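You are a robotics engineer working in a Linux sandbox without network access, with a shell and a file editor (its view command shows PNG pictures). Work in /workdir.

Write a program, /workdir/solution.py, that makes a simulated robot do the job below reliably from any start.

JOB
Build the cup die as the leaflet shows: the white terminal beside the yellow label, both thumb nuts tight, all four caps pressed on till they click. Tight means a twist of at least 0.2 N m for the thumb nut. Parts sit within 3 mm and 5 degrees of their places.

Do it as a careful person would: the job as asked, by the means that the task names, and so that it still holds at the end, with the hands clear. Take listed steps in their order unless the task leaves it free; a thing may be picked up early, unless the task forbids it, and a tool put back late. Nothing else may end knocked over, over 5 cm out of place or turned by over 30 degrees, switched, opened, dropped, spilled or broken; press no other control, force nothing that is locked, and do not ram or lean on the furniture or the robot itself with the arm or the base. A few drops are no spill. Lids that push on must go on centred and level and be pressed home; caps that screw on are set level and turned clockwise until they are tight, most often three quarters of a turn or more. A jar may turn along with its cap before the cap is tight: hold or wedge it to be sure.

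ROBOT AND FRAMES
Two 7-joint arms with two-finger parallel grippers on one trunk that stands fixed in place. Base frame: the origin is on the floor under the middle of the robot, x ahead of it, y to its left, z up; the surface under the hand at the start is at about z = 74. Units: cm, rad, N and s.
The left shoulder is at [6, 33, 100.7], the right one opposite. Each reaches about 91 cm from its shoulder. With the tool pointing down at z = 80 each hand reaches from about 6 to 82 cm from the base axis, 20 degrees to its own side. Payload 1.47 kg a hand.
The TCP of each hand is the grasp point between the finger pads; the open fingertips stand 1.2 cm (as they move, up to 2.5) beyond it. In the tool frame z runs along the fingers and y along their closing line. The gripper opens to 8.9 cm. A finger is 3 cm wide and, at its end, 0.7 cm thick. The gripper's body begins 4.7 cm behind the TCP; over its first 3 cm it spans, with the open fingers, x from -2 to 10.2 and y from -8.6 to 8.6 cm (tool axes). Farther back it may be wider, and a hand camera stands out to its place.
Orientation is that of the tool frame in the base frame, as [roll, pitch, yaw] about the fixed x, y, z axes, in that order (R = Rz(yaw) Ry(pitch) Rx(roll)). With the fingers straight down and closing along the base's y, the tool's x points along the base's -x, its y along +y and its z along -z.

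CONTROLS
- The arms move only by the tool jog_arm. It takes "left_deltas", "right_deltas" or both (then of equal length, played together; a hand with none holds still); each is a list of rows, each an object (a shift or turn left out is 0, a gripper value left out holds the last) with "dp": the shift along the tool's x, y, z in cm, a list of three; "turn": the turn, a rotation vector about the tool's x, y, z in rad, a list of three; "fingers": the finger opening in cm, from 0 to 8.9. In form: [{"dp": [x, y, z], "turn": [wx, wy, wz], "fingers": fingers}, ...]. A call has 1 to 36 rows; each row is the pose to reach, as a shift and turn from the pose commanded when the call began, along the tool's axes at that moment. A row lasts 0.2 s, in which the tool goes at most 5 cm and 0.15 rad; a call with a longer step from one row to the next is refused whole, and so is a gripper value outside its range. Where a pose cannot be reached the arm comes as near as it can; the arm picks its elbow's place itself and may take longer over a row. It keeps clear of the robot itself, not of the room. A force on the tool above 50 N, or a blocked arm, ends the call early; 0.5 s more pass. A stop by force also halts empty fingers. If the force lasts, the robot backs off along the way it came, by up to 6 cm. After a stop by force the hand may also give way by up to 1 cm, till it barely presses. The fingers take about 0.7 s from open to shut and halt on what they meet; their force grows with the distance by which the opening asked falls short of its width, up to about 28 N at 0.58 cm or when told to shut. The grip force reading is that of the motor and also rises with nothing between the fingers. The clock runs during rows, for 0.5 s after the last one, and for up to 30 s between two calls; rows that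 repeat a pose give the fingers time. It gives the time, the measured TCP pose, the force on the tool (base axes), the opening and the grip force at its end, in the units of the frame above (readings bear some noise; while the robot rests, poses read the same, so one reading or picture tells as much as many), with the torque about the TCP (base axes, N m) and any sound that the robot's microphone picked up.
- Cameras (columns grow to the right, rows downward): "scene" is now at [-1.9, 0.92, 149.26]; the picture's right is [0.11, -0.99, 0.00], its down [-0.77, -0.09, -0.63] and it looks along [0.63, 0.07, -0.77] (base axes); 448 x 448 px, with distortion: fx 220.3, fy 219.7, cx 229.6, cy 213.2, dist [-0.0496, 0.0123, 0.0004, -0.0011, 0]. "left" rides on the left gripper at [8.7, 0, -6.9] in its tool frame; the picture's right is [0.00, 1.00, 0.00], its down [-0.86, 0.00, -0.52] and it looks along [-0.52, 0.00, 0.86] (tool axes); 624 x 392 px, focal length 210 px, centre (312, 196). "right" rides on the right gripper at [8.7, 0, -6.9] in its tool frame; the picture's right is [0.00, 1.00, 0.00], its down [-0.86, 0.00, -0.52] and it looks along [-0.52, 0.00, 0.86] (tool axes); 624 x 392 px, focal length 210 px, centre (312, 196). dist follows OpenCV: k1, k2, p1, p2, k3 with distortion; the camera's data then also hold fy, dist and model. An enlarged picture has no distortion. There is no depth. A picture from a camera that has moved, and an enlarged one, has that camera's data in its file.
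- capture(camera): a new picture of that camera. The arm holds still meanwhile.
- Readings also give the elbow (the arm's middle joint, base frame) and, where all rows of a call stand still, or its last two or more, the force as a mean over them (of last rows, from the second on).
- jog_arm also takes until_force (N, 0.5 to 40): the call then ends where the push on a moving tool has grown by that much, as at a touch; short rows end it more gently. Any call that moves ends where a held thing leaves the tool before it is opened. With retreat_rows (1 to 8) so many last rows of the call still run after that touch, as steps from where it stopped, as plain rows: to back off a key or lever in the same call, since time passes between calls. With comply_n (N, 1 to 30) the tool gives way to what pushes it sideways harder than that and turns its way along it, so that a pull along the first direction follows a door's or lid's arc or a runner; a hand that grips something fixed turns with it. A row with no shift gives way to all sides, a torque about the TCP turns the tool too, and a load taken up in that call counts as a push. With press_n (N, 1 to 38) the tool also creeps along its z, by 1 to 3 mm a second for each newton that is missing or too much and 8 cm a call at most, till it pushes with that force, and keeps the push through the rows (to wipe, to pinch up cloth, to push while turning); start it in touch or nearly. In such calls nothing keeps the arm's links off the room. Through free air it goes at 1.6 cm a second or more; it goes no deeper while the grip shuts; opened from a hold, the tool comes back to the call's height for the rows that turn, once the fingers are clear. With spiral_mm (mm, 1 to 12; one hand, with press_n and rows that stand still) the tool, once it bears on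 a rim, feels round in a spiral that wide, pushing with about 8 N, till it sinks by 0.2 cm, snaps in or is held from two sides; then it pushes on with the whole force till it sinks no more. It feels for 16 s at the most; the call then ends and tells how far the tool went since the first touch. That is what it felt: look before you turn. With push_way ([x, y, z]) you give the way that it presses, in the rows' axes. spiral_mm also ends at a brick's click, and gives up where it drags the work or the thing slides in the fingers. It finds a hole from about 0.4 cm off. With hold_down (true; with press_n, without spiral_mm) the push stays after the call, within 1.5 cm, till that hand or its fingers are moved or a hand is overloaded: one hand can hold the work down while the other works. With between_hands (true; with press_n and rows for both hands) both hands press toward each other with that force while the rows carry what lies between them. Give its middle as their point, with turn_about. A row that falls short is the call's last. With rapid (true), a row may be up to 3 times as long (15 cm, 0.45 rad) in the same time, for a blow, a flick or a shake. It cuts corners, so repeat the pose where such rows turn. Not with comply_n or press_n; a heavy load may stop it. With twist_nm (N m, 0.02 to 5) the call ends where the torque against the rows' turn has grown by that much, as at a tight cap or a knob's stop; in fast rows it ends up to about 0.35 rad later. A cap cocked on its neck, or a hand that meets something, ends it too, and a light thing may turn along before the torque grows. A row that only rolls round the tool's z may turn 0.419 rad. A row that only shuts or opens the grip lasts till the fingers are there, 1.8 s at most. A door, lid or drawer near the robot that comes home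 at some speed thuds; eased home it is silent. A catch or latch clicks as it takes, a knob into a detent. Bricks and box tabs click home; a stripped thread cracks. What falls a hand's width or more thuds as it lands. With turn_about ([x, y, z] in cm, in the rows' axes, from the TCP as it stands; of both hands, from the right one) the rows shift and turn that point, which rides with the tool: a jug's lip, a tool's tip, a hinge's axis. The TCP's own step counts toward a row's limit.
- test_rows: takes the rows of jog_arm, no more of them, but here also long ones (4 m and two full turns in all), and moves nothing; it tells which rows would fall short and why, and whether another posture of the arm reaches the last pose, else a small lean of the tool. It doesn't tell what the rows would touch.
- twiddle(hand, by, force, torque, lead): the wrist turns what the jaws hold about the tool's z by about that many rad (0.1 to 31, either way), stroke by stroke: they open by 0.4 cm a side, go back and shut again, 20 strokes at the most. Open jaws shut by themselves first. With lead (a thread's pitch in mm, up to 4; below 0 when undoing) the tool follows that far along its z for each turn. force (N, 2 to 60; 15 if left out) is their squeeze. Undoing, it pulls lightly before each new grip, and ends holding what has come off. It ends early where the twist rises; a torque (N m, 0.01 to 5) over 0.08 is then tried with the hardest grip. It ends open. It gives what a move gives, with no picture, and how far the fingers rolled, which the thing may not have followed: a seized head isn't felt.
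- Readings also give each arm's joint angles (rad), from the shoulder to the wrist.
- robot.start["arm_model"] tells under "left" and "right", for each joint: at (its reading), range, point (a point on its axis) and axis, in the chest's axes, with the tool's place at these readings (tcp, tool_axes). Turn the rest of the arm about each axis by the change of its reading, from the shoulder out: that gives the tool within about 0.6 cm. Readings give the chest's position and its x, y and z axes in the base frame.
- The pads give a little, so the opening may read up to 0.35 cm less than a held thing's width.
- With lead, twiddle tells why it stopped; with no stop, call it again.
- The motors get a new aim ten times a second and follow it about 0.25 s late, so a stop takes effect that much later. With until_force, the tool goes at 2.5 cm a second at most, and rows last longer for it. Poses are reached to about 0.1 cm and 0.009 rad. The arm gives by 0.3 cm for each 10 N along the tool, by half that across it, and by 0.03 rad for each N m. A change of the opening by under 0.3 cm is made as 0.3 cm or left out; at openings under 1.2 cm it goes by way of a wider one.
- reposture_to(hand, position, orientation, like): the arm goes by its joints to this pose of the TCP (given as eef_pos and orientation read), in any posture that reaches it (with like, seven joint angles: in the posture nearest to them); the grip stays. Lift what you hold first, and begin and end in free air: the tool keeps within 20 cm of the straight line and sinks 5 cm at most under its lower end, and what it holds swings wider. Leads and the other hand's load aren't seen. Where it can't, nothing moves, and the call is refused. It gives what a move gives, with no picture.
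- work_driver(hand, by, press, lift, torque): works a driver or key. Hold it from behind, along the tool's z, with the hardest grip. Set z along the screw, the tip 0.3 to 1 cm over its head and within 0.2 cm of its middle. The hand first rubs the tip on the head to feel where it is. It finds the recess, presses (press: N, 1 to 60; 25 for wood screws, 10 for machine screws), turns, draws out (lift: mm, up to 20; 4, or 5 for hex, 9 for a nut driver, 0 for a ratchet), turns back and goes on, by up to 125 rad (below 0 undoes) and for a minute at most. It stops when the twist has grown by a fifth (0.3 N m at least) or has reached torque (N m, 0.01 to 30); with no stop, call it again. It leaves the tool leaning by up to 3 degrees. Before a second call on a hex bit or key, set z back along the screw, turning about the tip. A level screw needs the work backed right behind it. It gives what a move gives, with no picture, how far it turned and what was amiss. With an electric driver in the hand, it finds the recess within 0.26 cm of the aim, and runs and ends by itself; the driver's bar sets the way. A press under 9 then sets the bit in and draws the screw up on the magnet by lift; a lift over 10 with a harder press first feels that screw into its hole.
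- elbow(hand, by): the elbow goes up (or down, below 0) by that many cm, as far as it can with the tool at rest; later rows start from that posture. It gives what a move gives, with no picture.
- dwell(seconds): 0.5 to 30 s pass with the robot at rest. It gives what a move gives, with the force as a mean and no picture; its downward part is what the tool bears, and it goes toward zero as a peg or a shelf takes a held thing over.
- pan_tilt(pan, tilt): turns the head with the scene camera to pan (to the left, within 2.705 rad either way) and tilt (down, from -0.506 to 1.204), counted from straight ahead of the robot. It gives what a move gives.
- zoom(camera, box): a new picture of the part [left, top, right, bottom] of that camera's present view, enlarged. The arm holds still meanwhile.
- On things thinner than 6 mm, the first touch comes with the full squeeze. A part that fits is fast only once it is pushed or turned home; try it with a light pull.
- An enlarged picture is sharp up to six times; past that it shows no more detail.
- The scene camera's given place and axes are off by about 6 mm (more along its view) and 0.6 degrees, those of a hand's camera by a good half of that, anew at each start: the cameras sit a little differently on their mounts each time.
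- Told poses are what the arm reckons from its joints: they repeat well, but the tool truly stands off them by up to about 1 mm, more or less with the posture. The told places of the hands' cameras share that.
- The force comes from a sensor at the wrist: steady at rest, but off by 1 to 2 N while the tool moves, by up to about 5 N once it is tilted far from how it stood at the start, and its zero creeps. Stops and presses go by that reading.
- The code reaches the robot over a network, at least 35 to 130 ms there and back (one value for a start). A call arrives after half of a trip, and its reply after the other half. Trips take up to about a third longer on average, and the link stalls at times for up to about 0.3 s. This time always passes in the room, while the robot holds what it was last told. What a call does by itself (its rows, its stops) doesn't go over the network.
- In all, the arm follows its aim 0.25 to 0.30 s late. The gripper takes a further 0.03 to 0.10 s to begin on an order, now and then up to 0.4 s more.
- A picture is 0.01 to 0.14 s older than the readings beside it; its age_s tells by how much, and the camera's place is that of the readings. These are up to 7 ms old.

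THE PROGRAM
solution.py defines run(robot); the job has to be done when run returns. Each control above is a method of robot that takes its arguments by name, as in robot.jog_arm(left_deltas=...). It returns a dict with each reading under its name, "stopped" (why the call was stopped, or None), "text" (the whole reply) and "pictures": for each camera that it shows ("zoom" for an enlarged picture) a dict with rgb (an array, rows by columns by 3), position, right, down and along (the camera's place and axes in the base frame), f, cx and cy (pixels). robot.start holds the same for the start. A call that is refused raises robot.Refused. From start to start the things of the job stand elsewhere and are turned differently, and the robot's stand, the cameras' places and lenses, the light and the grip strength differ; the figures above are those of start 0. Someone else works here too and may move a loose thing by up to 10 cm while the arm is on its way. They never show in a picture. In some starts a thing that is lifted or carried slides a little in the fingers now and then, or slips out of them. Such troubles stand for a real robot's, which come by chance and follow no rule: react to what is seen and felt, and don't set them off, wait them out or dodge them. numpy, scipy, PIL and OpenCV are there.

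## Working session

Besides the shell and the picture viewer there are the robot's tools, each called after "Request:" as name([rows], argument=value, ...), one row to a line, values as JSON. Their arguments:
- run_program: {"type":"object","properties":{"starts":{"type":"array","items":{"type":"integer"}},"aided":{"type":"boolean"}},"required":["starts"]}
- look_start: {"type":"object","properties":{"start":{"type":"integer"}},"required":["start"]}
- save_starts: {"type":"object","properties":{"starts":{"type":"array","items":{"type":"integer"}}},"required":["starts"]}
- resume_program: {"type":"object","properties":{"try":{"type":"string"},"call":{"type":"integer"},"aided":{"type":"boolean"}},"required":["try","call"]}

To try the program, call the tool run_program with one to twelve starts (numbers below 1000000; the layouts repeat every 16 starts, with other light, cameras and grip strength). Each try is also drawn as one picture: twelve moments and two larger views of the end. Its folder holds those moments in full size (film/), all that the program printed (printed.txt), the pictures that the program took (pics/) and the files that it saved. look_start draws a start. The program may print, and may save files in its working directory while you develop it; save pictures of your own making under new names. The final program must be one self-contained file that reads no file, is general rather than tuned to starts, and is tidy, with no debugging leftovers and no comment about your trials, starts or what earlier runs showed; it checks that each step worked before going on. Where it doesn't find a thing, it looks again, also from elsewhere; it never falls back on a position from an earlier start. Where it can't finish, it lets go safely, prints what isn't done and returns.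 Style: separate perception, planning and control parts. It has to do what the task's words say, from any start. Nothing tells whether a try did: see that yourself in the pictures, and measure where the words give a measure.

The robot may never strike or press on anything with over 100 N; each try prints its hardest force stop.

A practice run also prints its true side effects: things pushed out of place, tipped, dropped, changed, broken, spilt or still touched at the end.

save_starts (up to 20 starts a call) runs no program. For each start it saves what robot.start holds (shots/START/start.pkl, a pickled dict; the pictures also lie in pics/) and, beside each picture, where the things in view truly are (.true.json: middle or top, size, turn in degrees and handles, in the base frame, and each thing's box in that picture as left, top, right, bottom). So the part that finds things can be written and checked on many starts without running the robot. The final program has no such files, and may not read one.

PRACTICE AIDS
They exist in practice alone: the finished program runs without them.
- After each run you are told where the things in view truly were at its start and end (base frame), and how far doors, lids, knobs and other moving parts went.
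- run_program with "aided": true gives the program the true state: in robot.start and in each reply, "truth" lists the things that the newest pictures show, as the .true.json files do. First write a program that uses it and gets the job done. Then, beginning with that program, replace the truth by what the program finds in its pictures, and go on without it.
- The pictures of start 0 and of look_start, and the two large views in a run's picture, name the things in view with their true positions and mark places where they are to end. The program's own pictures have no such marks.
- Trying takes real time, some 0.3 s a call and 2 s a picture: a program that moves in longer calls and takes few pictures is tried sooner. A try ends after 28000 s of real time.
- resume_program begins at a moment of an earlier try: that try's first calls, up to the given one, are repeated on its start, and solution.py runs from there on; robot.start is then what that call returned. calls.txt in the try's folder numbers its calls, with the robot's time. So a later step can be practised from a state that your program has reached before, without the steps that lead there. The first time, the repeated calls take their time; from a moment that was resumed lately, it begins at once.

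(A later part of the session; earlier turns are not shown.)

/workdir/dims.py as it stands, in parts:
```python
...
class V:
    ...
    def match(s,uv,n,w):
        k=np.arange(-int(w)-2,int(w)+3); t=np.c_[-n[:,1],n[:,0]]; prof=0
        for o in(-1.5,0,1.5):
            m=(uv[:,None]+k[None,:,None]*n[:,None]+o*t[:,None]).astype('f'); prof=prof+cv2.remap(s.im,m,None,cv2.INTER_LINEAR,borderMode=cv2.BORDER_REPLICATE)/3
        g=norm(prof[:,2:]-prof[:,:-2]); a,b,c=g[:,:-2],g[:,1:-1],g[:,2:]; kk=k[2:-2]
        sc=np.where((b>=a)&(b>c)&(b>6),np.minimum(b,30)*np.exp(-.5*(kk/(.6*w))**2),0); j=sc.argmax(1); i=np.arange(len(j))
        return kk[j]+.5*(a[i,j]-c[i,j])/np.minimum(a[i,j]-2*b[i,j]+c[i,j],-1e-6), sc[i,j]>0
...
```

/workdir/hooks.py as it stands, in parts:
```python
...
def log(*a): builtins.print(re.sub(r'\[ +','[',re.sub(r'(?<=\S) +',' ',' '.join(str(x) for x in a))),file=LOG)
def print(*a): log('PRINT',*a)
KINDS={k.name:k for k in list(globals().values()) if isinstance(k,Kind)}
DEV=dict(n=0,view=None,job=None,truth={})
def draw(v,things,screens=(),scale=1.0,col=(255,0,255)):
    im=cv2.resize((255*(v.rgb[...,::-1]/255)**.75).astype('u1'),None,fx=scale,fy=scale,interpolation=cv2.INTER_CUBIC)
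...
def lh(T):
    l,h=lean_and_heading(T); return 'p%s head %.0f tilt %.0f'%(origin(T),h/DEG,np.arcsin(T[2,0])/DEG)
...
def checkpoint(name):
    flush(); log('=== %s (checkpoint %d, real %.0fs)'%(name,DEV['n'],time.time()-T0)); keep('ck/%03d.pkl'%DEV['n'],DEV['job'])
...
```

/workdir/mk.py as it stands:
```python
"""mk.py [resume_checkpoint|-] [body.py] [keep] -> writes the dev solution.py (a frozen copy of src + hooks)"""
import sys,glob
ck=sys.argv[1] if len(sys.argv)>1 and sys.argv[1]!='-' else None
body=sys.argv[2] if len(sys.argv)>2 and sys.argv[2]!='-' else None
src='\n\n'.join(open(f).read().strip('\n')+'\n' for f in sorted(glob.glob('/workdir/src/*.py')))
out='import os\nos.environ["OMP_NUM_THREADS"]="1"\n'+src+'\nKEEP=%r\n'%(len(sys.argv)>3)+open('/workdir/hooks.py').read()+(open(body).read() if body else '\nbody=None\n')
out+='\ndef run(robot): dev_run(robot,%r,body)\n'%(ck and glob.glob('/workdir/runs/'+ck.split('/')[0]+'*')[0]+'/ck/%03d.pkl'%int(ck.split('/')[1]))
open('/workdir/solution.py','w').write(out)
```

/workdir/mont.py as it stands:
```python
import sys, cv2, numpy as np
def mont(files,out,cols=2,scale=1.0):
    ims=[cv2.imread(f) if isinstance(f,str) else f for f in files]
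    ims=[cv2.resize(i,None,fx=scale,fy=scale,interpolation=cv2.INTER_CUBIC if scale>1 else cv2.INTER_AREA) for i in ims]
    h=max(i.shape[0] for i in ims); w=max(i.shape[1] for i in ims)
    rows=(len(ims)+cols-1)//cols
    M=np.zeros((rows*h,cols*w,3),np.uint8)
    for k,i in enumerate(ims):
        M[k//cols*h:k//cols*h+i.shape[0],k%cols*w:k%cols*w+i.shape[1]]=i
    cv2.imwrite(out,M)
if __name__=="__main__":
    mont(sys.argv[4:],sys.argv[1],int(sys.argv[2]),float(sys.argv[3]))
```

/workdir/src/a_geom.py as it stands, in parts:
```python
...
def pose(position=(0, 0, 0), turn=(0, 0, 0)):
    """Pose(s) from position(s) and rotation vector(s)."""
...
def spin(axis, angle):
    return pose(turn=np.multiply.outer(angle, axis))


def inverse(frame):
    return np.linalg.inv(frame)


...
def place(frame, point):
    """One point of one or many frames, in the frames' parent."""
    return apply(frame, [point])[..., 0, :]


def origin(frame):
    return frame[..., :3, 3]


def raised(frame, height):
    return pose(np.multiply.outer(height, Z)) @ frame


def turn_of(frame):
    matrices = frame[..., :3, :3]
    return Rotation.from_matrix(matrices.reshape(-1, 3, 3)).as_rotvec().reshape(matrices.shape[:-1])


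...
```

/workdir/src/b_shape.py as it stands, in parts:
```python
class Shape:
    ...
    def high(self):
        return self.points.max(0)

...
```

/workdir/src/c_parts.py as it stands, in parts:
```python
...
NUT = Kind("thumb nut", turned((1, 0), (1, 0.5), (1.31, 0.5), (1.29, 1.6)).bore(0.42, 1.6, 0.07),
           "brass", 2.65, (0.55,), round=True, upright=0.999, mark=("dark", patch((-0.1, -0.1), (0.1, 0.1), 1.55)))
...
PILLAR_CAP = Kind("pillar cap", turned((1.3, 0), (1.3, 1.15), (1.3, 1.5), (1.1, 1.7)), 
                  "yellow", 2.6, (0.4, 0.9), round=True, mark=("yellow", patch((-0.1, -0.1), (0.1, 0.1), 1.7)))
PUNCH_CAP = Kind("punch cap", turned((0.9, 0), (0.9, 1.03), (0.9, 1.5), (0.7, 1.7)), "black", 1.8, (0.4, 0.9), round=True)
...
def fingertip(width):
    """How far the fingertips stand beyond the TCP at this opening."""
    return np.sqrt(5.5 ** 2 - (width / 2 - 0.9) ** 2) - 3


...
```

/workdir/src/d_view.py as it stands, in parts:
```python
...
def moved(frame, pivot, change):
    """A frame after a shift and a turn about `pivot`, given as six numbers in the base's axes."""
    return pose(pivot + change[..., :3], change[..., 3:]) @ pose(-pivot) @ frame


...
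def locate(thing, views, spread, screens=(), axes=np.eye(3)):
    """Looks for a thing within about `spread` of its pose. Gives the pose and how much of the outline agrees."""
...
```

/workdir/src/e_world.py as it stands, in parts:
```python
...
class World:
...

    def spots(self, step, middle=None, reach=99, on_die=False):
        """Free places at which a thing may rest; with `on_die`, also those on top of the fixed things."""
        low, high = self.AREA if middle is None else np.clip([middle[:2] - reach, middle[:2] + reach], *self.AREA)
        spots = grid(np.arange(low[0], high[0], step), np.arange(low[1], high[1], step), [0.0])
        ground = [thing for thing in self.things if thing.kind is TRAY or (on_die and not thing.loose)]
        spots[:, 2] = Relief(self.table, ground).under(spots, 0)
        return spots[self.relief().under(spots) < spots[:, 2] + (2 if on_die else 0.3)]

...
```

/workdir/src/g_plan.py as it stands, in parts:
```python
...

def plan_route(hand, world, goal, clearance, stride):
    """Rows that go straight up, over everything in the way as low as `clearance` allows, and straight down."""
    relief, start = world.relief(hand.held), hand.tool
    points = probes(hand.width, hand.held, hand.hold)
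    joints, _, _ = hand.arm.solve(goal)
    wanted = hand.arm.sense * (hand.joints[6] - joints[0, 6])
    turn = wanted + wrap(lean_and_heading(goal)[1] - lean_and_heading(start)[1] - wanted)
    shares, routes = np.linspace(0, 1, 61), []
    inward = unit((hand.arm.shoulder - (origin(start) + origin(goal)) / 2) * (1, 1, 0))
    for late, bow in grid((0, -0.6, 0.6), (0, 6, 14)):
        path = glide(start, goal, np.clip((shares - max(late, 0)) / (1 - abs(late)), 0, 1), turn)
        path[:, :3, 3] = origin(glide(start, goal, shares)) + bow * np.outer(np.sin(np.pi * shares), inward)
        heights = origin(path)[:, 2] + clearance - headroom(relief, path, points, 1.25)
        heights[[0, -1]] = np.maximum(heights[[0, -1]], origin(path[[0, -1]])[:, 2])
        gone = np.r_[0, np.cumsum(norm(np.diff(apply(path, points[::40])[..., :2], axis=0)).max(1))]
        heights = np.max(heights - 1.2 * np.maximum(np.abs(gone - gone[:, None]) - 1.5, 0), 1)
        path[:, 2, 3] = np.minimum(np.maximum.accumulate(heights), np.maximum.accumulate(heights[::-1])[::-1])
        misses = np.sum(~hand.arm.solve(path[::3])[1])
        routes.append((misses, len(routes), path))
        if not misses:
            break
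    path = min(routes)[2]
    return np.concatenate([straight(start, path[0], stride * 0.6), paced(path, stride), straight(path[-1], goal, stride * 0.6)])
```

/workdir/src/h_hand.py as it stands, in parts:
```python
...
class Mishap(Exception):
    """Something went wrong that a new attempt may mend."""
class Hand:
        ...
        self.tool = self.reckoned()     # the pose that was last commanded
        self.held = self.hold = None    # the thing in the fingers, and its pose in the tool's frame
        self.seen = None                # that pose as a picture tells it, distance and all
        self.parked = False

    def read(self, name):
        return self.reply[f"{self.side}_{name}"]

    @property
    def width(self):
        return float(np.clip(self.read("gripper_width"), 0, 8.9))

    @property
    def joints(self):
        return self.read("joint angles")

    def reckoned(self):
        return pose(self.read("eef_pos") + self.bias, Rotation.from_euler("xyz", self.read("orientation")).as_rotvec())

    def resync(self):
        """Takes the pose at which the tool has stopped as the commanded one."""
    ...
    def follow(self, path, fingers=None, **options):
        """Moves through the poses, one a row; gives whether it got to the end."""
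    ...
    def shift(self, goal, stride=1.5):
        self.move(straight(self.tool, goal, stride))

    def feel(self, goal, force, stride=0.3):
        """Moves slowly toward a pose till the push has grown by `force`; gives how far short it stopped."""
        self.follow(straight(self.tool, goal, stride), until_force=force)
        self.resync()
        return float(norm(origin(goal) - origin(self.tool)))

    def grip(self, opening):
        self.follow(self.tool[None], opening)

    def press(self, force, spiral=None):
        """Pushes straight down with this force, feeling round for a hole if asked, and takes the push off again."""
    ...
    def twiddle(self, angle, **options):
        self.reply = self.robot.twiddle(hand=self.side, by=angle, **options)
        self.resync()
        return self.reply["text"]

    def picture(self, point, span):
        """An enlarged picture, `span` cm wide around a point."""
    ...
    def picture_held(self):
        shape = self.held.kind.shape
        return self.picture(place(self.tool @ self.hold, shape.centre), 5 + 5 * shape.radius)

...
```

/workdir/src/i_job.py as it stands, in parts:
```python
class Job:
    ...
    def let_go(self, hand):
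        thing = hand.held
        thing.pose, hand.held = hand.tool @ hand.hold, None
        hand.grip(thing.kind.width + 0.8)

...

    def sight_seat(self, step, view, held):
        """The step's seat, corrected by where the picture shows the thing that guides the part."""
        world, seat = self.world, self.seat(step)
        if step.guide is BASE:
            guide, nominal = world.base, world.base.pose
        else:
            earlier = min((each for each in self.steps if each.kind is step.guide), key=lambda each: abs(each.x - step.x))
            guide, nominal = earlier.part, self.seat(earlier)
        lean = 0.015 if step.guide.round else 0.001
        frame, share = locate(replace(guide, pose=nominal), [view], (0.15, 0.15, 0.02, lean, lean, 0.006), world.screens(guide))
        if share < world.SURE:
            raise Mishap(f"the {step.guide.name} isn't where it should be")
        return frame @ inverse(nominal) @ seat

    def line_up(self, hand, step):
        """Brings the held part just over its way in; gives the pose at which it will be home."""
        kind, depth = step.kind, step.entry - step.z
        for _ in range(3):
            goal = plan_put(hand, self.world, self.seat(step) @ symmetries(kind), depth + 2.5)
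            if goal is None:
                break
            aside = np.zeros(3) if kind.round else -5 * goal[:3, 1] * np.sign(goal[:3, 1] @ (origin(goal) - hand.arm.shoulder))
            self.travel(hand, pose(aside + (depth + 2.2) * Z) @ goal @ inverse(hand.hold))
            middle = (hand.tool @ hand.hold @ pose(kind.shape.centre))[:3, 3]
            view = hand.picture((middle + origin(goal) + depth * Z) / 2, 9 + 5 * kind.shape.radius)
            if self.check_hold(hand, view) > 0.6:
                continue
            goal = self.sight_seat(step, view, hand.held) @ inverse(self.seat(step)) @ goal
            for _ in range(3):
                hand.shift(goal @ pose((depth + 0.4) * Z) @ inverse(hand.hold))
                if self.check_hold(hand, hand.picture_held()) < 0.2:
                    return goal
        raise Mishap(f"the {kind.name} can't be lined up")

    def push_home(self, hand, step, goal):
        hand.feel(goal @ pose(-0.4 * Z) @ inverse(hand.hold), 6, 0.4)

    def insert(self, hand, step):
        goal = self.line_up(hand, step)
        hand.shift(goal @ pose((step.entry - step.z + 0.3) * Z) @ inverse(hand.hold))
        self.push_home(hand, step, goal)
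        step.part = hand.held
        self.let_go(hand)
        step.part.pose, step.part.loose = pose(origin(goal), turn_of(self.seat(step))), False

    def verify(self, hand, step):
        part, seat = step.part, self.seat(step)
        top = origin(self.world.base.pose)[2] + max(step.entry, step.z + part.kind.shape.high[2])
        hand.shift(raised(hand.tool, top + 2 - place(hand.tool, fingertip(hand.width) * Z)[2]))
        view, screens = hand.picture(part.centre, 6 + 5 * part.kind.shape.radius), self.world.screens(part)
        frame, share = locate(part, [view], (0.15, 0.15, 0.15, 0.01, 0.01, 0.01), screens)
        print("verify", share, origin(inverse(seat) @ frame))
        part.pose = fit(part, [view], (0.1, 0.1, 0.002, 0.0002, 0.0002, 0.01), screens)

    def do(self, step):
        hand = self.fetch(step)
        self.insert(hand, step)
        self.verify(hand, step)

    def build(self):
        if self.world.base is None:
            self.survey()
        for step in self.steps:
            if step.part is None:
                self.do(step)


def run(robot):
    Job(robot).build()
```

```bash
cd /workdir && python - <<'E'
s=open('src/i_job.py').read()
old=s[s.index("    def sight_seat(self"):s.index("    def line_up(self")]
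new='''    def sight_seat(self, step, view):
        """Corrects the die's place from the thing that guides this step's part; gives the seat in line with it."""
        world, seat = self.world, self.seat(step)
        earlier = [each.part for each in self.steps if each.kind is step.guide and abs(each.x - step.x) < 1 or
                   each.kind is step.guide and not each.x]
        guide = earlier[0] if earlier else world.base
        lean = 0.012 if step.guide.round else 0.0005
        frame, share = locate(guide, [view], (0.2, 0.2, 0.003, lean, lean, 0.008), world.screens(guide))
        if share < world.SURE:
            raise Mishap(f"the {step.guide.name} isn't where it should be")
        seat = frame @ inverse(guide.pose) @ seat
        world.shift_die(guide.pose, frame)
        return seat

'''
s=s.replace(old,new)
s=s.replace("            goal = self.sight_seat(step, view, hand.held) @ inverse(self.seat(step)) @ goal\n",
"            turn = inverse(self.seat(step)) @ goal\n            goal = self.sight_seat(step, view) @ turn\n")
old=s[s.index("    def push_home(self"):s.index("    def do(self, step):")]
new='''    def push_home(self, hand, step, goal):
        """Lowers the part by feel, jiggling it past whatever it catches on; gives how far short it ends."""
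        idle, stride = hand.wrench, 0.2 if step.kind.round else 0.12
        gap, stalls = np.inf, 0
        for _ in range(12):
            hand.feel(goal @ pose(-0.35 * Z) @ inverse(hand.hold), 3, stride)
            before, gap = gap, place(inverse(goal) @ hand.tool, origin(hand.hold))[2]
            print("gap %.2f" % gap, hand.wrench - idle)
            stalls = stalls + 1 if gap > before - 0.1 else 0
            if gap < 0.15 or stalls > 3:
                break
            goal = moved(goal, origin(hand.tool), np.clip((hand.wrench - idle) * (0.05, 0.05, 0, 0, 0, 0.03), -0.1, 0.1))
            if stalls < 2:
                hand.follow(jiggle(goal @ pose(gap * Z), 0.12 * (stalls + 1), step.kind) @ inverse(hand.hold))
            elif stalls == 2:
                hand.press(12, 3)
            else:
                hand.press(20)
        return gap

    def insert(self, hand, step):
        goal = self.line_up(hand, step)
        if step.kind in (NUT, PILLAR_CAP, PUNCH_CAP):
            DEV["goal"] = hand.goal = goal
            checkpoint("lined up")
            raise SystemExit
        if self.push_home(hand, step, goal) > 0.25:
            raise Mishap(f"the {step.kind.name} doesn't go in")
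        step.part = hand.held
        self.let_go(hand)
        step.part.pose, step.part.loose = self.seat(step), False

    def verify(self, hand, step):
        part, seat = step.part, self.seat(step)
        top = origin(self.world.base.pose)[2] + max(step.entry, step.z + part.kind.shape.high[2])
        hand.shift(raised(hand.tool, top + 2 - place(hand.tool, fingertip(hand.width) * Z)[2]))
        view, screens = hand.picture(part.centre, 6 + 5 * part.kind.shape.radius), self.world.screens(part)
        frame, share = locate(part, [view], (0.15, 0.15, 0.15, 0.01, 0.01, 0.01), screens)
        print("verify", share, origin(inverse(seat) @ frame))

'''
s=s.replace(old,new)
open('src/i_job.py','w').write(s)

s=open('src/g_plan.py').read()
s=s.replace('''def plan_route(''','''def jiggle(frame, size, kind):
    """Poses that rub a part to and fro through `frame`, in ever new directions, under a light push."""
    clock = np.arange(1, 21)
    fade = np.minimum(1, (clock[-1] - clock) / 2)
    way = np.c_[np.cos(clock / 6), np.sin(clock / 6), 0 * clock]
    shifts = (size * fade * np.sin(clock))[:, None] * way - 0.15 * Z
    twists = 0.5 * size / kind.shape.high[0] * fade * np.sin(clock / 1.45) * (not kind.round)
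    return frame @ pose(shifts, np.outer(twists, Z))


def plan_route(''')
open('src/g_plan.py','w').write(s)

s=open('src/h_hand.py').read()
s=s.replace('''    def reckoned(self):''','''    @property
    def wrench(self):
        return np.r_[self.read("force"), self.read("moment")]

    def reckoned(self):''')
open('src/h_hand.py','w').write(s)

s=open('src/e_world.py').read()
s=s.replace('''    def spots(self''','''    def shift_die(self, old, new):
        """Slides the base and all that is built on it, so that a part of it goes from one pose to another."""
        change = np.r_[origin(new) - origin(old), turn_of(new @ inverse(old))] * (1, 1, 0, 0, 0, 1)
        for thing in self.things:
            if thing is self.base or (thing.kind.levels and not thing.loose):
                thing.pose = moved(thing.pose, origin(old), change)

    def spots(self''')
open('src/e_world.py','w').write(s)
E
python mk.py 010/64 - keep; cat > lg.sh <<'E'
#!/bin/bash
# lg.sh RUN [from-line] : brief log (no plain moves)
f=$(ls -d /workdir/runs/$1*|head -1)/log.txt
grep -v '^ *File\|^    \|^Traceback\|tool off' $f | grep -vE '^[0-9]+ [LR] ([0-9]+r|repostu)( f[1-9][0-9.]*)? p\[[^|]*w[0-9.]+$' | cut -c1-${3:-300} | tail -n +${2:-1}
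E
chmod +x lg.sh
```

```text
(no output)
```

Request:
resume_program(try="010_start0", call=64, aided=true)

```text
start 0: the program ran to its end; ended at 439 s after 118 calls; force stops 0; side effects: die nut0 is still touched; picture: runs/014_start0/film.png
truly, at the start (base frame, cm): insulating plate middle [40.0, 31.1, 75.1], turned -17.0 degrees; heater plate middle [59.4, 36.0, 75.8], turned -90.0 degrees; cavity block middle [68.7, 46.0, 76.3], turned 79.0 degrees; punch plate middle [74.5, 8.0, 75.8], turned -90.0 degrees; ejector plug middle [43.1, -7.2, 75.0], turned 165.0 degrees; cup punch middle [64.8, 22.4, 78.7], turned 134.0 degrees; draw ring middle [65.5, 3.5, 75.7], turned -90.0 degrees; guide pillar middle [73.5, -14.5, 80.7], turned -90.0 degrees; rubber spring middle [66.0, -13.5, 77.5], turned -90.0 degrees; ejector plug middle [49.5, -17.0, 76.2], turned -90.0 degrees; cup punch middle [65.5, 11.5, 78.7], turned -90.0 degrees; draw ring middle [65.5, -4.7, 75.7], turned -90.0 degrees; guide pillar middle [73.5, -21.5, 80.7], turned -90.0 degrees; rubber spring middle [75.9, -26.3, 77.5], turned -176.0 degrees; thumb nut middle [49.5, -22.5, 76.0], turned 90.0 degrees; punch cap middle [60.0, -9.6, 76.0], turned 60.0 degrees
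truly, at the end (base frame, cm): insulating plate middle [53.6, 8.1, 77.2], turned -90.0 degrees; heater plate middle [53.0, 8.1, 78.2], turned -90.0 degrees; cavity block middle [53.6, 8.1, 79.9], turned 90.0 degrees; punch plate middle [74.5, 8.0, 75.8], turned -90.0 degrees; ejector plug middle [53.5, 11.0, 78.7], turned 167.0 degrees; cup punch middle [64.8, 22.4, 78.7], turned 134.0 degrees; draw ring middle [65.5, 3.5, 75.7], turned -90.0 degrees; guide pillar middle [73.5, -14.5, 80.7], turned -90.0 degrees; rubber spring middle [66.0, -13.5, 77.5], turned -90.0 degrees; ejector plug middle [53.5, 5.2, 78.6], turned -74.0 degrees; cup punch middle [65.5, 11.5, 78.7], turned -90.0 degrees; draw ring middle [65.5, -4.7, 75.7], turned -90.0 degrees; guide pillar middle [73.5, -21.5, 80.7], turned -90.0 degrees; rubber spring middle [75.9, -26.3, 77.5], turned -176.0 degrees; thumb nut middle [53.5, 16.0, 83.7], turned 105.0 degrees; punch cap middle [60.0, -9.6, 76.0], turned 60.0 degrees
EXC SystemExit()
```

```bash
cd /workdir && ./lg.sh 014 12
```

```text
   held 0.91 d[-0.01 -0. 0. ] turn[0. 0. -0.] err[0.02 0.07 -0.01]
   locate[sight_seat] die base share 0.80 d[0.02 0.09 0. ] turn[-0. -0. -0.2]
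   held 0.92 d[-0.01 0. -0. ] turn[0. 0.1 -0. ] err[-0.02 0.09 0.03]
83 L 25r until_=3 p[53.53 7.27 83. ] F[0.3 0.1 -2.4] w5.18 STOP 23: touch
PRINT gap 2.94 [0.3 -0.5 0.9 0.03 0.07 -0.02]
85 L 28r until_=3 p[53.52 7.26 80.03] F[0.5 -0.1 -3.2] w5.18 STOP 27: touch
PRINT gap -0.03 [0.5 -0.7 0.1 0.05 0.07 -0.02]
   locate[verify] heater plate share 0.87 d[0.03 -0.01 0.01] turn[-0.1 -0. 0.2] err[-0.04 0.04 0.01]
PRINT verify 0.8705199898138632 [0.01 0.03 0.01]
=== left ejector plug (checkpoint 88, real 100s)
   plan_pick left cost 0.0 direct True p[43.12 -7.23 77.85] head 135 tilt 0 hold [0. -0. 3.85] 0.6s
   refine ejector plug merit 0.92 at [43.11 -7.13 75. ] lean 0.0 err[0.01 0.07 0. ]
   refine ejector plug merit 0.98 at [43.1 -7.15 75. ] lean 0.0 err[-0. 0.05 0. ]
94 L 4r until_=5 p[43.03 -7.24 77.78] F[0.3 0.3 0. ] w3.20
95 L 1r f0.0 p[43.03 -7.23 77.78] F[0.3 0.3 -0.2] w1.76
   held 0.97 d[-0.12 -0. 0.1 ] turn[0.1 -1.2 -0. ] err[-0.08 0.01 -0.03]
   plan_put p[53.58 11.05 81.48] head 135 tilt 0 0.1s
   held 0.98 d[-0. -0. 0.01] turn[0. -0.2 0. ] err[-0.04 0.08 -0.05]
   locate[sight_seat] heater plate share 0.97 d[0.08 -0.06 -0. ] turn[-0. -0. 0.3] err[0. -0.01 0. ]
   held 0.98 d[0.05 -0. -0.07] turn[0.2 -0.2 0. ] err[0.01 0. -0.01]
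101 L 11r until_=3 p[53.58 10.93 82.19] F[0.2 0.3 0.2] w1.76 STOP 7: touch
PRINT gap 0.79 [0. 0.2 1.1 -0.05 -0.01 -0.01]
103 L 6r until_=3 p[53.62 10.9 82.13] F[1. -1. -0.9] w1.76 STOP 3: touch
PRINT gap 0.73 [0.8 -1.1 0. -0.12 -0.04 0.01]
105 L 6r until_=3 p[53.62 10.91 82.01] F[0.9 -0.9 -1. ] w1.76 STOP 3: touch
PRINT gap 0.61 [0.7 -1. -0.1 -0.02 -0.06 0.04]
107 L 6r until_=3 p[53.66 10.89 81.98] F[0.4 -0.4 -0.9] w1.76 STOP 4: touch
PRINT gap 0.58 [0.2 -0.5 0. 0.02 0.01 0.01]
109 L 5r until_=3 p[53.66 10.84 81.97] F[-0.9 -0.3 0.7] w1.76 STOP 3: touch
PRINT gap 0.57 [-1.1 -0.4 1.6 0. -0.03 0.02]
110 L 10r press_=12 spiral=3 p[53.37 10.95 81.73] F[0.4 -0.2 -0.5] w1.76 STOP 10: it sank and bears again, or is held from two sides | the left tool went since the first touch: [-0.3, 0.11, -0.24]
111 L 5r until_=3 p[53.4 10.97 81.73] F[0. 0.6 -0.1] w1.76 STOP 3: touch
PRINT gap 0.33 [-0.2 0.5 0.8 -0.03 -0.09 0.03]
113 L 4r until_=3 p[53.6 10.8 81.73] F[0.6 -0.2 0.2] w1.76 STOP 3: touch
PRINT gap 0.33 [0.4 -0.3 1.1 -0.06 0.02 0.02]
115 L 4r until_=3 p[53.62 10.87 81.71] F[0.4 -0.5 0.3] w1.76 STOP 3: touch
PRINT gap 0.31 [0.2 -0.6 1.2 0. 0.01 0.01]
116 L 10r press_=12 spiral=3 p[53.43 10.97 81.56] F[0.7 0. 0.4] w1.76 STOP 10: it sank and bears again, or is held from two sides | the left tool went since the first touch: [-0.19, 0.11, -0.12]
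117 L 4r until_=3 p[53.43 10.93 81.56] F[0.7 -0.6 -0.4] w1.76 STOP 3: touch
PRINT gap 0.16 [0.5 -0.7 0.5 0.03 -0.01 0.03]
119 L 3r until_=3 p[53.67 10.84 81.6 ] F[0.3 0. -0.2] w1.76 STOP 3: touch
PRINT gap 0.20 [0.1 -0.1 0.7 -0.05 0.04 0.01]
121 L 4r until_=3 p[53.68 10.78 81.57] F[0.4 0. 0.1] w1.76 STOP 3: touch
PRINT gap 0.17 [0.2 -0.1 1. 0.01 0.01 0.02]
122 L 10r press_=12 spiral=3 p[53.4 10.84 81.43] F[0.5 -0.6 0.2] w1.76 STOP 10: it sank and bears again, or is held from two sides | the left tool went since the first touch: [-0.28, 0.05, -0.12]
123 L 4r until_=3 p[53.43 10.84 81.44] F[1.1 -0.1 0.1] w1.76 STOP 2: touch
PRINT gap 0.04 [0.9 -0.2 1. -0.03 0.06 0.03]
   locate[verify] ejector plug share 0.98 d[-0.06 -0.14 0.16] turn[0.6 0.3 0. ] err[0.03 -0.03 0.06]
PRINT verify 0.9804388505503724 [0.12 -0.06 0.16]
=== right ejector plug (checkpoint 126, real 462s)
   plan_pick left cost 0.0 direct True p[49.54 -17. 79.05] head 120 tilt 0 hold [0. -0. 3.85] 0.7s
   refine ejector plug merit 0.99 at [49.52 -16.93 76.2 ] lean 0.0 err[0.02 0.07 0. ]
   refine ejector plug merit 0.97 at [49.54 -16.93 76.2 ] lean 0.0 err[0.04 0.07 0. ]
132 L 4r until_=5 p[49.52 -16.94 78.93] F[0.4 0.1 -0.6] w3.20
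133 L 1r f0.0 p[49.52 -16.95 78.94] F[0.1 0. -0.3] w1.76
   held 0.99 d[-0.18 0. 0.17] turn[-0.1 -1. 0. ] err[0.06 0. 0.02]
   plan_put p[53.59 5.28 81.39] head 135 tilt -0 0.1s
   held 0.96 d[-0. 0.01 0.01] turn[-0.1 -0.1 -0. ] err[0.03 0.03 0.02]
   locate[sight_seat] heater plate share 0.96 d[-0.15 0.01 -0. ] turn[0. -0. 0.2] err[-0.04 0.11 0. ]
   held 0.98 d[0.03 0. -0.04] turn[-0. -0.3 -0. ] err[0.06 0.03 0.03]
139 L 11r until_=3 p[53.49 5.17 81.96] F[0.7 -0.2 -0.4] w1.76 STOP 8: touch
PRINT gap 0.65 [0.4 -0.1 0.6 -0.05 -0.04 -0.01]
141 L 6r until_=3 p[53.46 5.19 81.69] F[2.4 -0.9 -0.7] w1.76 STOP 5: touch
PRINT gap 0.38 [2.1 -0.8 0.3 -0.05 -0.04 -0.04]
143 L 4r until_=3 p[53.5 5.22 81.66] F[1.4 -1.4 -0.3] w1.76 STOP 3: touch
PRINT gap 0.35 [1.1 -1.3 0.7 -0.13 -0.01 -0.01]
145 L 4r until_=3 p[53.58 5.16 81.61] F[0.5 -0.2 0.6] w1.76 STOP 3: touch
PRINT gap 0.30 [0.2 -0.1 1.6 -0.05 -0.05 -0.02]
146 L 10r press_=12 spiral=3 p[53.33 5.04 81.31] F[0.4 -0.1 -0.8] w1.76 STOP 10: it sank and bears again, or is held from two sides | the left tool went since the first touch: [-0.27, -0.12, -0.28]
147 L 4r until_=3 p[53.42 5.05 81.33] F[1.3 0. -1.1] w1.76 STOP 3: touch
PRINT gap 0.02 [1. 0.1 -0.1 -0.02 -0.05 -0.05]
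   locate[verify] ejector plug share 0.97 d[0.03 -0.15 0.03] turn[0.1 0. -0. ] err[0.02 -0.03 0.03]
PRINT verify 0.97007831447338 [0.14 0.02 0.03]
=== cavity block (checkpoint 150, real 643s)
   plan_pick left cost 0.2 direct True p[68.78 46.74 77.93] head -100 tilt -0 hold [-0.75 0. 2.73] 0.8s
   refine cavity block merit 0.94 at [68.77 45.98 76.3 ] lean 0.1 err[0.07 -0.02 -0. ]
   refine cavity block merit 0.86 at [68.77 45.98 76.3 ] lean 0.3 err[0.07 -0.02 -0. ]
156 L 6r until_=5 p[68.86 46.72 77.81] F[0.1 0.1 -0.5] w6.59
157 L 1r f0.0 p[68.84 46.71 77.83] F[1.2 0.5 -0.9] w5.18
   held 0.94 d[-0.01 0.01 0.03] turn[-0. -0.2 0. ] err[0.08 -0.01 0.01]
   plan_put p[53.43 8.85 81.5 ] head -89 tilt 0 0.1s
   held 0.90 d[-0. 0.01 0.01] turn[0. 0.1 -0.1] err[0.04 0.02 0.01]
   locate[sight_seat] die base share 0.80 d[0.17 -0.05 0. ] turn[0. -0. -0.3]
   held 0.91 d[0.01 0.01 0. ] turn[0. 0.2 -0.1] err[0.08 0.03 0.03]
163 L 20r until_=3 p[53.54 8.81 85.15] F[0.1 -0.4 -5.8] w5.18 STOP 7: touch
PRINT gap 3.70 [0.1 -0.8 -0.2 0.01 0.02 0.01]
165 L 34r until_=3 p[53.55 8.72 82.04] F[0.4 0.6 -5.4] w5.18 STOP 28: touch
PRINT gap 0.59 [0.4 0.2 0.2 -0.04 0.06 -0.01]
167 L 8r until_=3 p[53.53 8.76 81.42] F[0. 0.5 -3.6] w5.18 STOP 8: touch
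PRINT gap -0.03 [0. 0.1 2. -0.19 -0.02 0. ]
   locate[verify] cavity block share 0.82 d[0.03 -0.03 -0.01] turn[-0.2 -0.2 0.3] err[0.06 -0.07 -0.01]
PRINT verify 0.8181671896228027 [0.03 0.04 -0.01]
=== left thumb nut (checkpoint 170, real 753s)
   plan_pick left cost 1.1 direct True p[49.56 -22.5 78.23] head 135 tilt 0 hold [0. -0. 3.03] 0.4s
   refine thumb nut merit 0.92 at [49.53 -22.41 76. ] lean 0.1 err[0.03 0.09 0. ]
   refine thumb nut merit 0.86 at [49.54 -22.45 76. ] lean 0.0 err[0.04 0.05 0. ]
176 L 4r until_=5 p[49.55 -22.56 78.09] F[0.7 0.6 -0.6] w4.00
177 L 1r f0.0 p[49.57 -22.54 78.12] F[0.4 0.2 -0.5] w2.59
   held 0.96 d[-0.11 -0. 0.1 ] turn[0. -0.6 -0. ] err[0.03 0.01 0.07]
   plan_put p[53.64 15.98 83.95] head 150 tilt -0 0.1s
   held 0.95 d[-0.06 -0. 0.05] turn[0. -0.2 0. ] err[0.02 0.04 0.04]
   locate[sight_seat] die base share 0.63 d[-0.05 0.02 0. ] turn[0. -0. 0.1]
   held 0.96 d[-0.05 -0. 0.04] turn[0.1 -0.2 0. ] err[0.04 -0.02 0.07]
=== lined up (checkpoint 182, real 782s)
SystemExit

=== end (checkpoint 182, real 783s)
```

```bash
cd /workdir
cat > b1.py <<'E'
def body(job):
    hand=job.hands[0]; goal=hand.goal; H=inverse(hand.hold); log('hold',origin(hand.hold))
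    gap=lambda:(origin(hand.reckoned()@hand.hold)-origin(goal))[2]
    hand.feel(goal@pose(-.3*Z)@H,3,.12); log('gap',gap())
    hand.follow(jiggle(goal@pose(gap()*Z),.12,NUT)@H); log('gap',gap())
    hand.feel(goal@pose(-.3*Z)@H,5,.12); log('gap',gap())
    hand.picture_held()
    for i in range(3):
        t=hand.twiddle(6.3,lead=1.25,torque=.3); log('gap',gap(),lh(hand.tool),hand.read('moment')); 
        if i==0: log(t[:1500].split('truth')[0])
        hand.picture_held()
E
python mk.py 014/182 b1.py keep
```

```text
(no output)
```

Request:
resume_program(try="014_start0", call=182)

```text
start 0: the program ran to its end; ended at 522 s after 10 calls; force stops 0; side effects: none; picture: runs/015_start0/film.png
truly, at the start (base frame, cm): insulating plate middle [40.0, 31.1, 75.1], turned -17.0 degrees; heater plate middle [59.4, 36.0, 75.8], turned -90.0 degrees; cavity block middle [68.7, 46.0, 76.3], turned 79.0 degrees; punch plate middle [74.5, 8.0, 75.8], turned -90.0 degrees; ejector plug middle [43.1, -7.2, 75.0], turned 165.0 degrees; cup punch middle [64.8, 22.4, 78.7], turned 134.0 degrees; draw ring middle [65.5, 3.5, 75.7], turned -90.0 degrees; guide pillar middle [73.5, -14.5, 80.7], turned -90.0 degrees; rubber spring middle [66.0, -13.5, 77.5], turned -90.0 degrees; ejector plug middle [49.5, -17.0, 76.2], turned -90.0 degrees; cup punch middle [65.5, 11.5, 78.7], turned -90.0 degrees; draw ring middle [65.5, -4.7, 75.7], turned -90.0 degrees; guide pillar middle [73.5, -21.5, 80.7], turned -90.0 degrees; rubber spring middle [75.9, -26.3, 77.5], turned -176.0 degrees; thumb nut middle [49.5, -22.5, 76.0], turned 90.0 degrees; punch cap middle [60.0, -9.6, 76.0], turned 60.0 degrees
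truly, at the end (base frame, cm): insulating plate middle [53.6, 8.1, 77.2], turned -90.0 degrees; heater plate middle [52.9, 8.1, 78.2], turned -90.0 degrees; cavity block middle [53.5, 8.1, 79.9], turned 90.0 degrees; punch plate middle [74.5, 8.0, 75.8], turned -90.0 degrees; ejector plug middle [53.5, 11.0, 78.7], turned 167.0 degrees; cup punch middle [64.8, 22.4, 78.7], turned 134.0 degrees; draw ring middle [65.5, 3.5, 75.7], turned -90.0 degrees; guide pillar middle [73.5, -14.5, 80.7], turned -90.0 degrees; rubber spring middle [66.0, -13.5, 77.5], turned -90.0 degrees; ejector plug middle [53.5, 5.2, 78.6], turned -74.0 degrees; cup punch middle [65.5, 11.5, 78.7], turned -90.0 degrees; draw ring middle [65.5, -4.7, 75.7], turned -90.0 degrees; guide pillar middle [73.5, -21.5, 80.7], turned -90.0 degrees; rubber spring middle [75.9, -26.3, 77.5], turned -176.0 degrees; thumb nut middle [53.5, 15.9, 82.2], turned 105.0 degrees; punch cap middle [60.0, -9.6, 76.0], turned 60.0 degrees
```

```bash
cd /workdir && cut -c1-500 runs/015*/log.txt; tail -4 runs/014*/calls.txt; ls runs/015*/o
```

```text
hold [-0.04 0.04 2.95]
183 L 20r until_=3 p[53.61 15.89 85.08] F[1. -0.8 -1.7] w2.59 STOP 10: touch
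gap 1.1348438172440467
184 L 20r p[53.55 15.9 84.97] F[3.4 -2.2 -2. ] w2.59
gap 1.024689085918311
185 L 12r until_=5 p[53.58 15.88 84.7 ] F[4. -2.7 -1.7] w2.59 STOP 5: touch
gap 0.7546006947135027
187 L twiddle by=6.3 lead=1.25 torque=0.3 p[53.47 15.96 84.61] F[0.6 0.6 -0.9] w3.90 | fingers rolled: 6.283 / strokes: 3
gap 0.721531837716654 p[53.5 16.04 84.68] head -29 tilt -0 [-0.08, 0.1, -0.02]
time: 466.6
left_eef_pos: [53.47, 15.96, 84.61]
left_orientation: [3.14, 0.007, 2.629]
left_force: [0.6, 0.6, -0.9]
left_mean force: [0.48, 0.5, -0.75]
left_moment: [-0.08, 0.1, -0.02]
left_gripper_width: 3.9
left_finger_force: 0.0
left_joint angles: [-0.4, 0.368, 0.789, 2.068, -0.353, 0.833, -3.06]
left_elbow: [20.41, 35.0, 126.69]
right_eef_pos: [30.08, -51.9, 103.96]
right_orientation: [-3.14, -0.002, -0.696]
right_force: [0.0, 0.0, -0.4]
right_mean force: [-0.13, 0.0, -0.55]
right_moment: [0.0, -0.01, 0.01]
right_gripper_width: 5.92
right_finger_force: 0.1
right_joint angles: [-0.675, -0.597, 0.007, 2.368, 0.005, 1.367, 0.024]
right_elbow: [-3.38, -25.39, 127.91]
chest position: [0.01, -0.01, 100.69]
chest axes: [[1.0, 0.0, 0.0], [0.0, 1.0, 0.0], [0.0, 0.0, 1.0]]
head pan, tilt: [0.11, 0.883]
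fingers rolled: 6.283
strokes: 3
189 L twiddle by=6.3 lead=1.25 torque=0.3 p[53.44 15.97 84.48] F[0.5 0.5 -0.8] w3.97 | fingers rolled: 6.283 / strokes: 3
gap 0.5846465586093643 p[53.53 15.98 84.54] head -29 tilt -0 [-0.09, 0.09, -0.01]
191 L twiddle by=6.3 lead=1.25 torque=0.3 p[53.52 15.92 84.4 ] F[0.2 0.3 -1. ] w3.97 | fingers rolled: 6.283 / strokes: 3
gap 0.48385310061773623 p[53.62 15.94 84.44] head -30 tilt -0 [-0.05, 0.04, -0.01]
   tool off [0.02 0.03 0. ] [8. 2. 5.]
=== end (checkpoint 192, real 837s)
179 436.2 s jog_arm
180 436.4 s zoom
181 438.3 s jog_arm
182 438.4 s zoom
186.jpg
186.pkl
188.jpg
188.pkl
190.jpg
190.pkl
192.jpg
192.pkl
```

```bash
cd /workdir && python mont.py v/a.png 3 0.7 runs/014*/o/{180,182}.jpg runs/015*/o/{186,188,190,192}.jpg; cat > b1.py <<'E'
def body(job):
    hand=job.hands[0]; goal=hand.goal; H=inverse(hand.hold)
    gap=lambda:(origin(hand.reckoned()@hand.hold)-origin(goal))[2]
    for i in range(2):
        t=hand.twiddle(31,lead=1.25,torque=.3); log('gap',gap(),lh(hand.tool),hand.read('moment'),{k:v for k,v in hand.reply.items() if not re.match('left_|right_|chest|head|text|pic',k)})
        hand.picture_held()
    checkpoint('tight')
    hand.grip(0); M0=hand.wrench
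    for i in range(6):
        hand.follow(np.repeat((hand.tool@spin(Z,-.01 if i==0 else .012))[None],3,0)); log('M',(hand.wrench-M0).round(3))
E
python mk.py 015/192 b1.py keep
```

```text
(no output)
```

View /workdir/v/a.png

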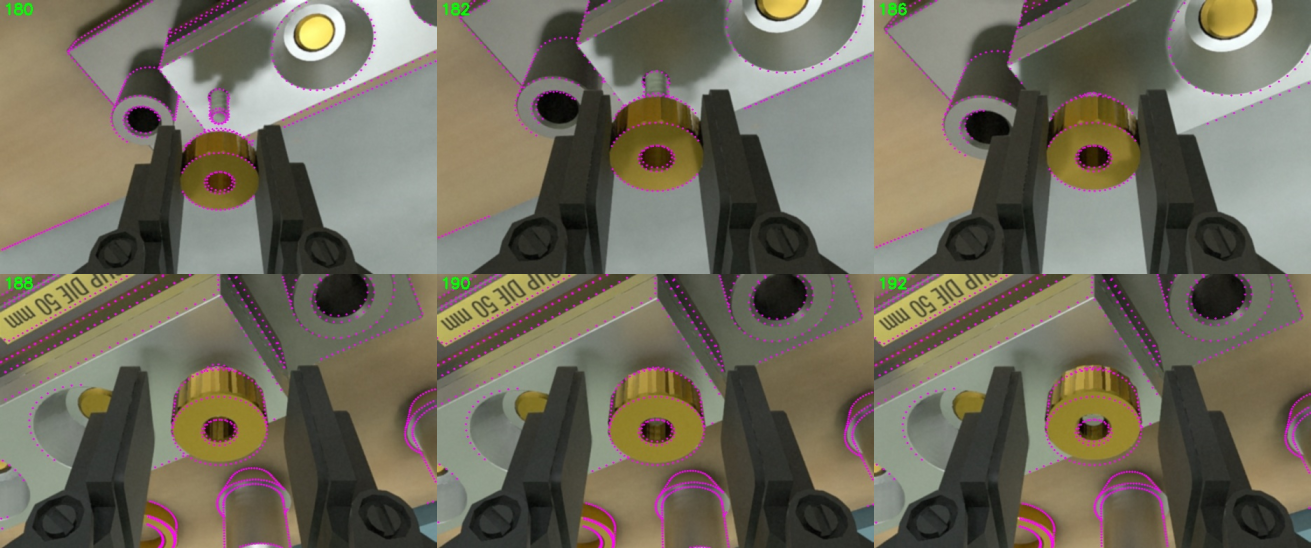

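Request:
resume_program(try="015_start0", call=192)

```text
start 0: the program ran to its end; ended at 624 s after 11 calls; force stops 0; side effects: die nut0 is still touched; picture: runs/016_start0/film.png
truly, at the start (base frame, cm): insulating plate middle [40.0, 31.1, 75.1], turned -17.0 degrees; heater plate middle [59.4, 36.0, 75.8], turned -90.0 degrees; cavity block middle [68.7, 46.0, 76.3], turned 79.0 degrees; punch plate middle [74.5, 8.0, 75.8], turned -90.0 degrees; ejector plug middle [43.1, -7.2, 75.0], turned 165.0 degrees; cup punch middle [64.8, 22.4, 78.7], turned 134.0 degrees; draw ring middle [65.5, 3.5, 75.7], turned -90.0 degrees; guide pillar middle [73.5, -14.5, 80.7], turned -90.0 degrees; rubber spring middle [66.0, -13.5, 77.5], turned -90.0 degrees; ejector plug middle [49.5, -17.0, 76.2], turned -90.0 degrees; cup punch middle [65.5, 11.5, 78.7], turned -90.0 degrees; draw ring middle [65.5, -4.7, 75.7], turned -90.0 degrees; guide pillar middle [73.5, -21.5, 80.7], turned -90.0 degrees; rubber spring middle [75.9, -26.3, 77.5], turned -176.0 degrees; thumb nut middle [49.5, -22.5, 76.0], turned 90.0 degrees; punch cap middle [60.0, -9.6, 76.0], turned 60.0 degrees
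truly, at the end (base frame, cm): insulating plate middle [53.6, 8.1, 77.2], turned -90.0 degrees; heater plate middle [52.9, 8.1, 78.2], turned -90.0 degrees; cavity block middle [53.5, 8.1, 79.9], turned 90.0 degrees; punch plate middle [74.5, 8.0, 75.8], turned -90.0 degrees; ejector plug middle [53.5, 11.0, 78.7], turned 167.0 degrees; cup punch middle [64.8, 22.4, 78.7], turned 134.0 degrees; draw ring middle [65.5, 3.5, 75.7], turned -90.0 degrees; guide pillar middle [73.5, -14.5, 80.7], turned -90.0 degrees; rubber spring middle [66.0, -13.5, 77.5], turned -90.0 degrees; ejector plug middle [53.5, 5.2, 78.6], turned -74.0 degrees; cup punch middle [65.5, 11.5, 78.7], turned -90.0 degrees; draw ring middle [65.5, -4.7, 75.7], turned -90.0 degrees; guide pillar middle [73.5, -21.5, 80.7], turned -90.0 degrees; rubber spring middle [75.9, -26.3, 77.5], turned -176.0 degrees; thumb nut middle [53.5, 15.9, 81.8], turned 97.0 degrees; punch cap middle [60.0, -9.6, 76.0], turned 60.0 degrees
```

```bash
cd /workdir && cut -c1-500 runs/016*/log.txt
```

```text
193 L twiddle by=31 lead=1.25 torque=0.3 p[53.47 15.89 84.22] F[0.2 0.4 -0.4] w3.97 j3=0.8 | fingers rolled: 15.708 / strokes: 6
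gap 0.2993090021640512 p[53.56 15.95 84.25] head -31 tilt -0 [-0.05, 0.04, -0.01] {'stopped': None, 'time': 582.1, 'fingers rolled': 15.708, 'strokes': 6}
195 L twiddle by=31 lead=1.25 torque=0.3 p[53.5 15.92 84.17] F[0. 0.4 -0.7] w3.97 STOP the twist at the wrist rose to the torque asked for | fingers rolled: 3.194 / strokes: 4
gap 0.28035255775718326 p[53.57 15.97 84.24] head 142 tilt 1 [-0.05, 0.02, -0.02] {'stopped': 'the twist at the wrist rose to the torque asked for', 'time': 615.1, 'fingers rolled': 3.194, 'strokes': 4}
=== tight (checkpoint 196, real 443s)
197 L 1r f0.0 p[53.5 15.92 84.17] F[0.2 0.4 -0.7] w2.59
198 L 3r p[53.5 15.92 84.17] F[0.2 0.4 -0.6] w2.59
M [0. 0. 0.1 0.04 0.02 -0.1 ]
199 L 3r p[53.5 15.92 84.17] F[-0.2 0.1 -0.6] w2.59
M [-0.4 -0.3 0.1 -0.01 0. 0.13]
200 L 3r p[53.5 15.92 84.17] F[0. 0.6 -0.8] w2.59
M [-0.2 0.2 -0.1 -0.16 0.03 0.13]
201 L 3r p[53.5 15.92 84.17] F[0.1 0.3 -0.4] w2.59
M [-0.1 -0.1 0.3 -0.09 0.11 0.08]
202 L 3r p[53.5 15.92 84.17] F[0.1 0.5 -0.9] w2.59
M [-0.1 0.1 -0.2 -0.14 0.06 0.26]
203 L 3r p[53.5 15.92 84.17] F[-0.1 0.6 -0.4] w2.62
M [-0.3 0.2 0.3 -0.22 0.11 0.21]
=== end (checkpoint 203, real 479s)
```

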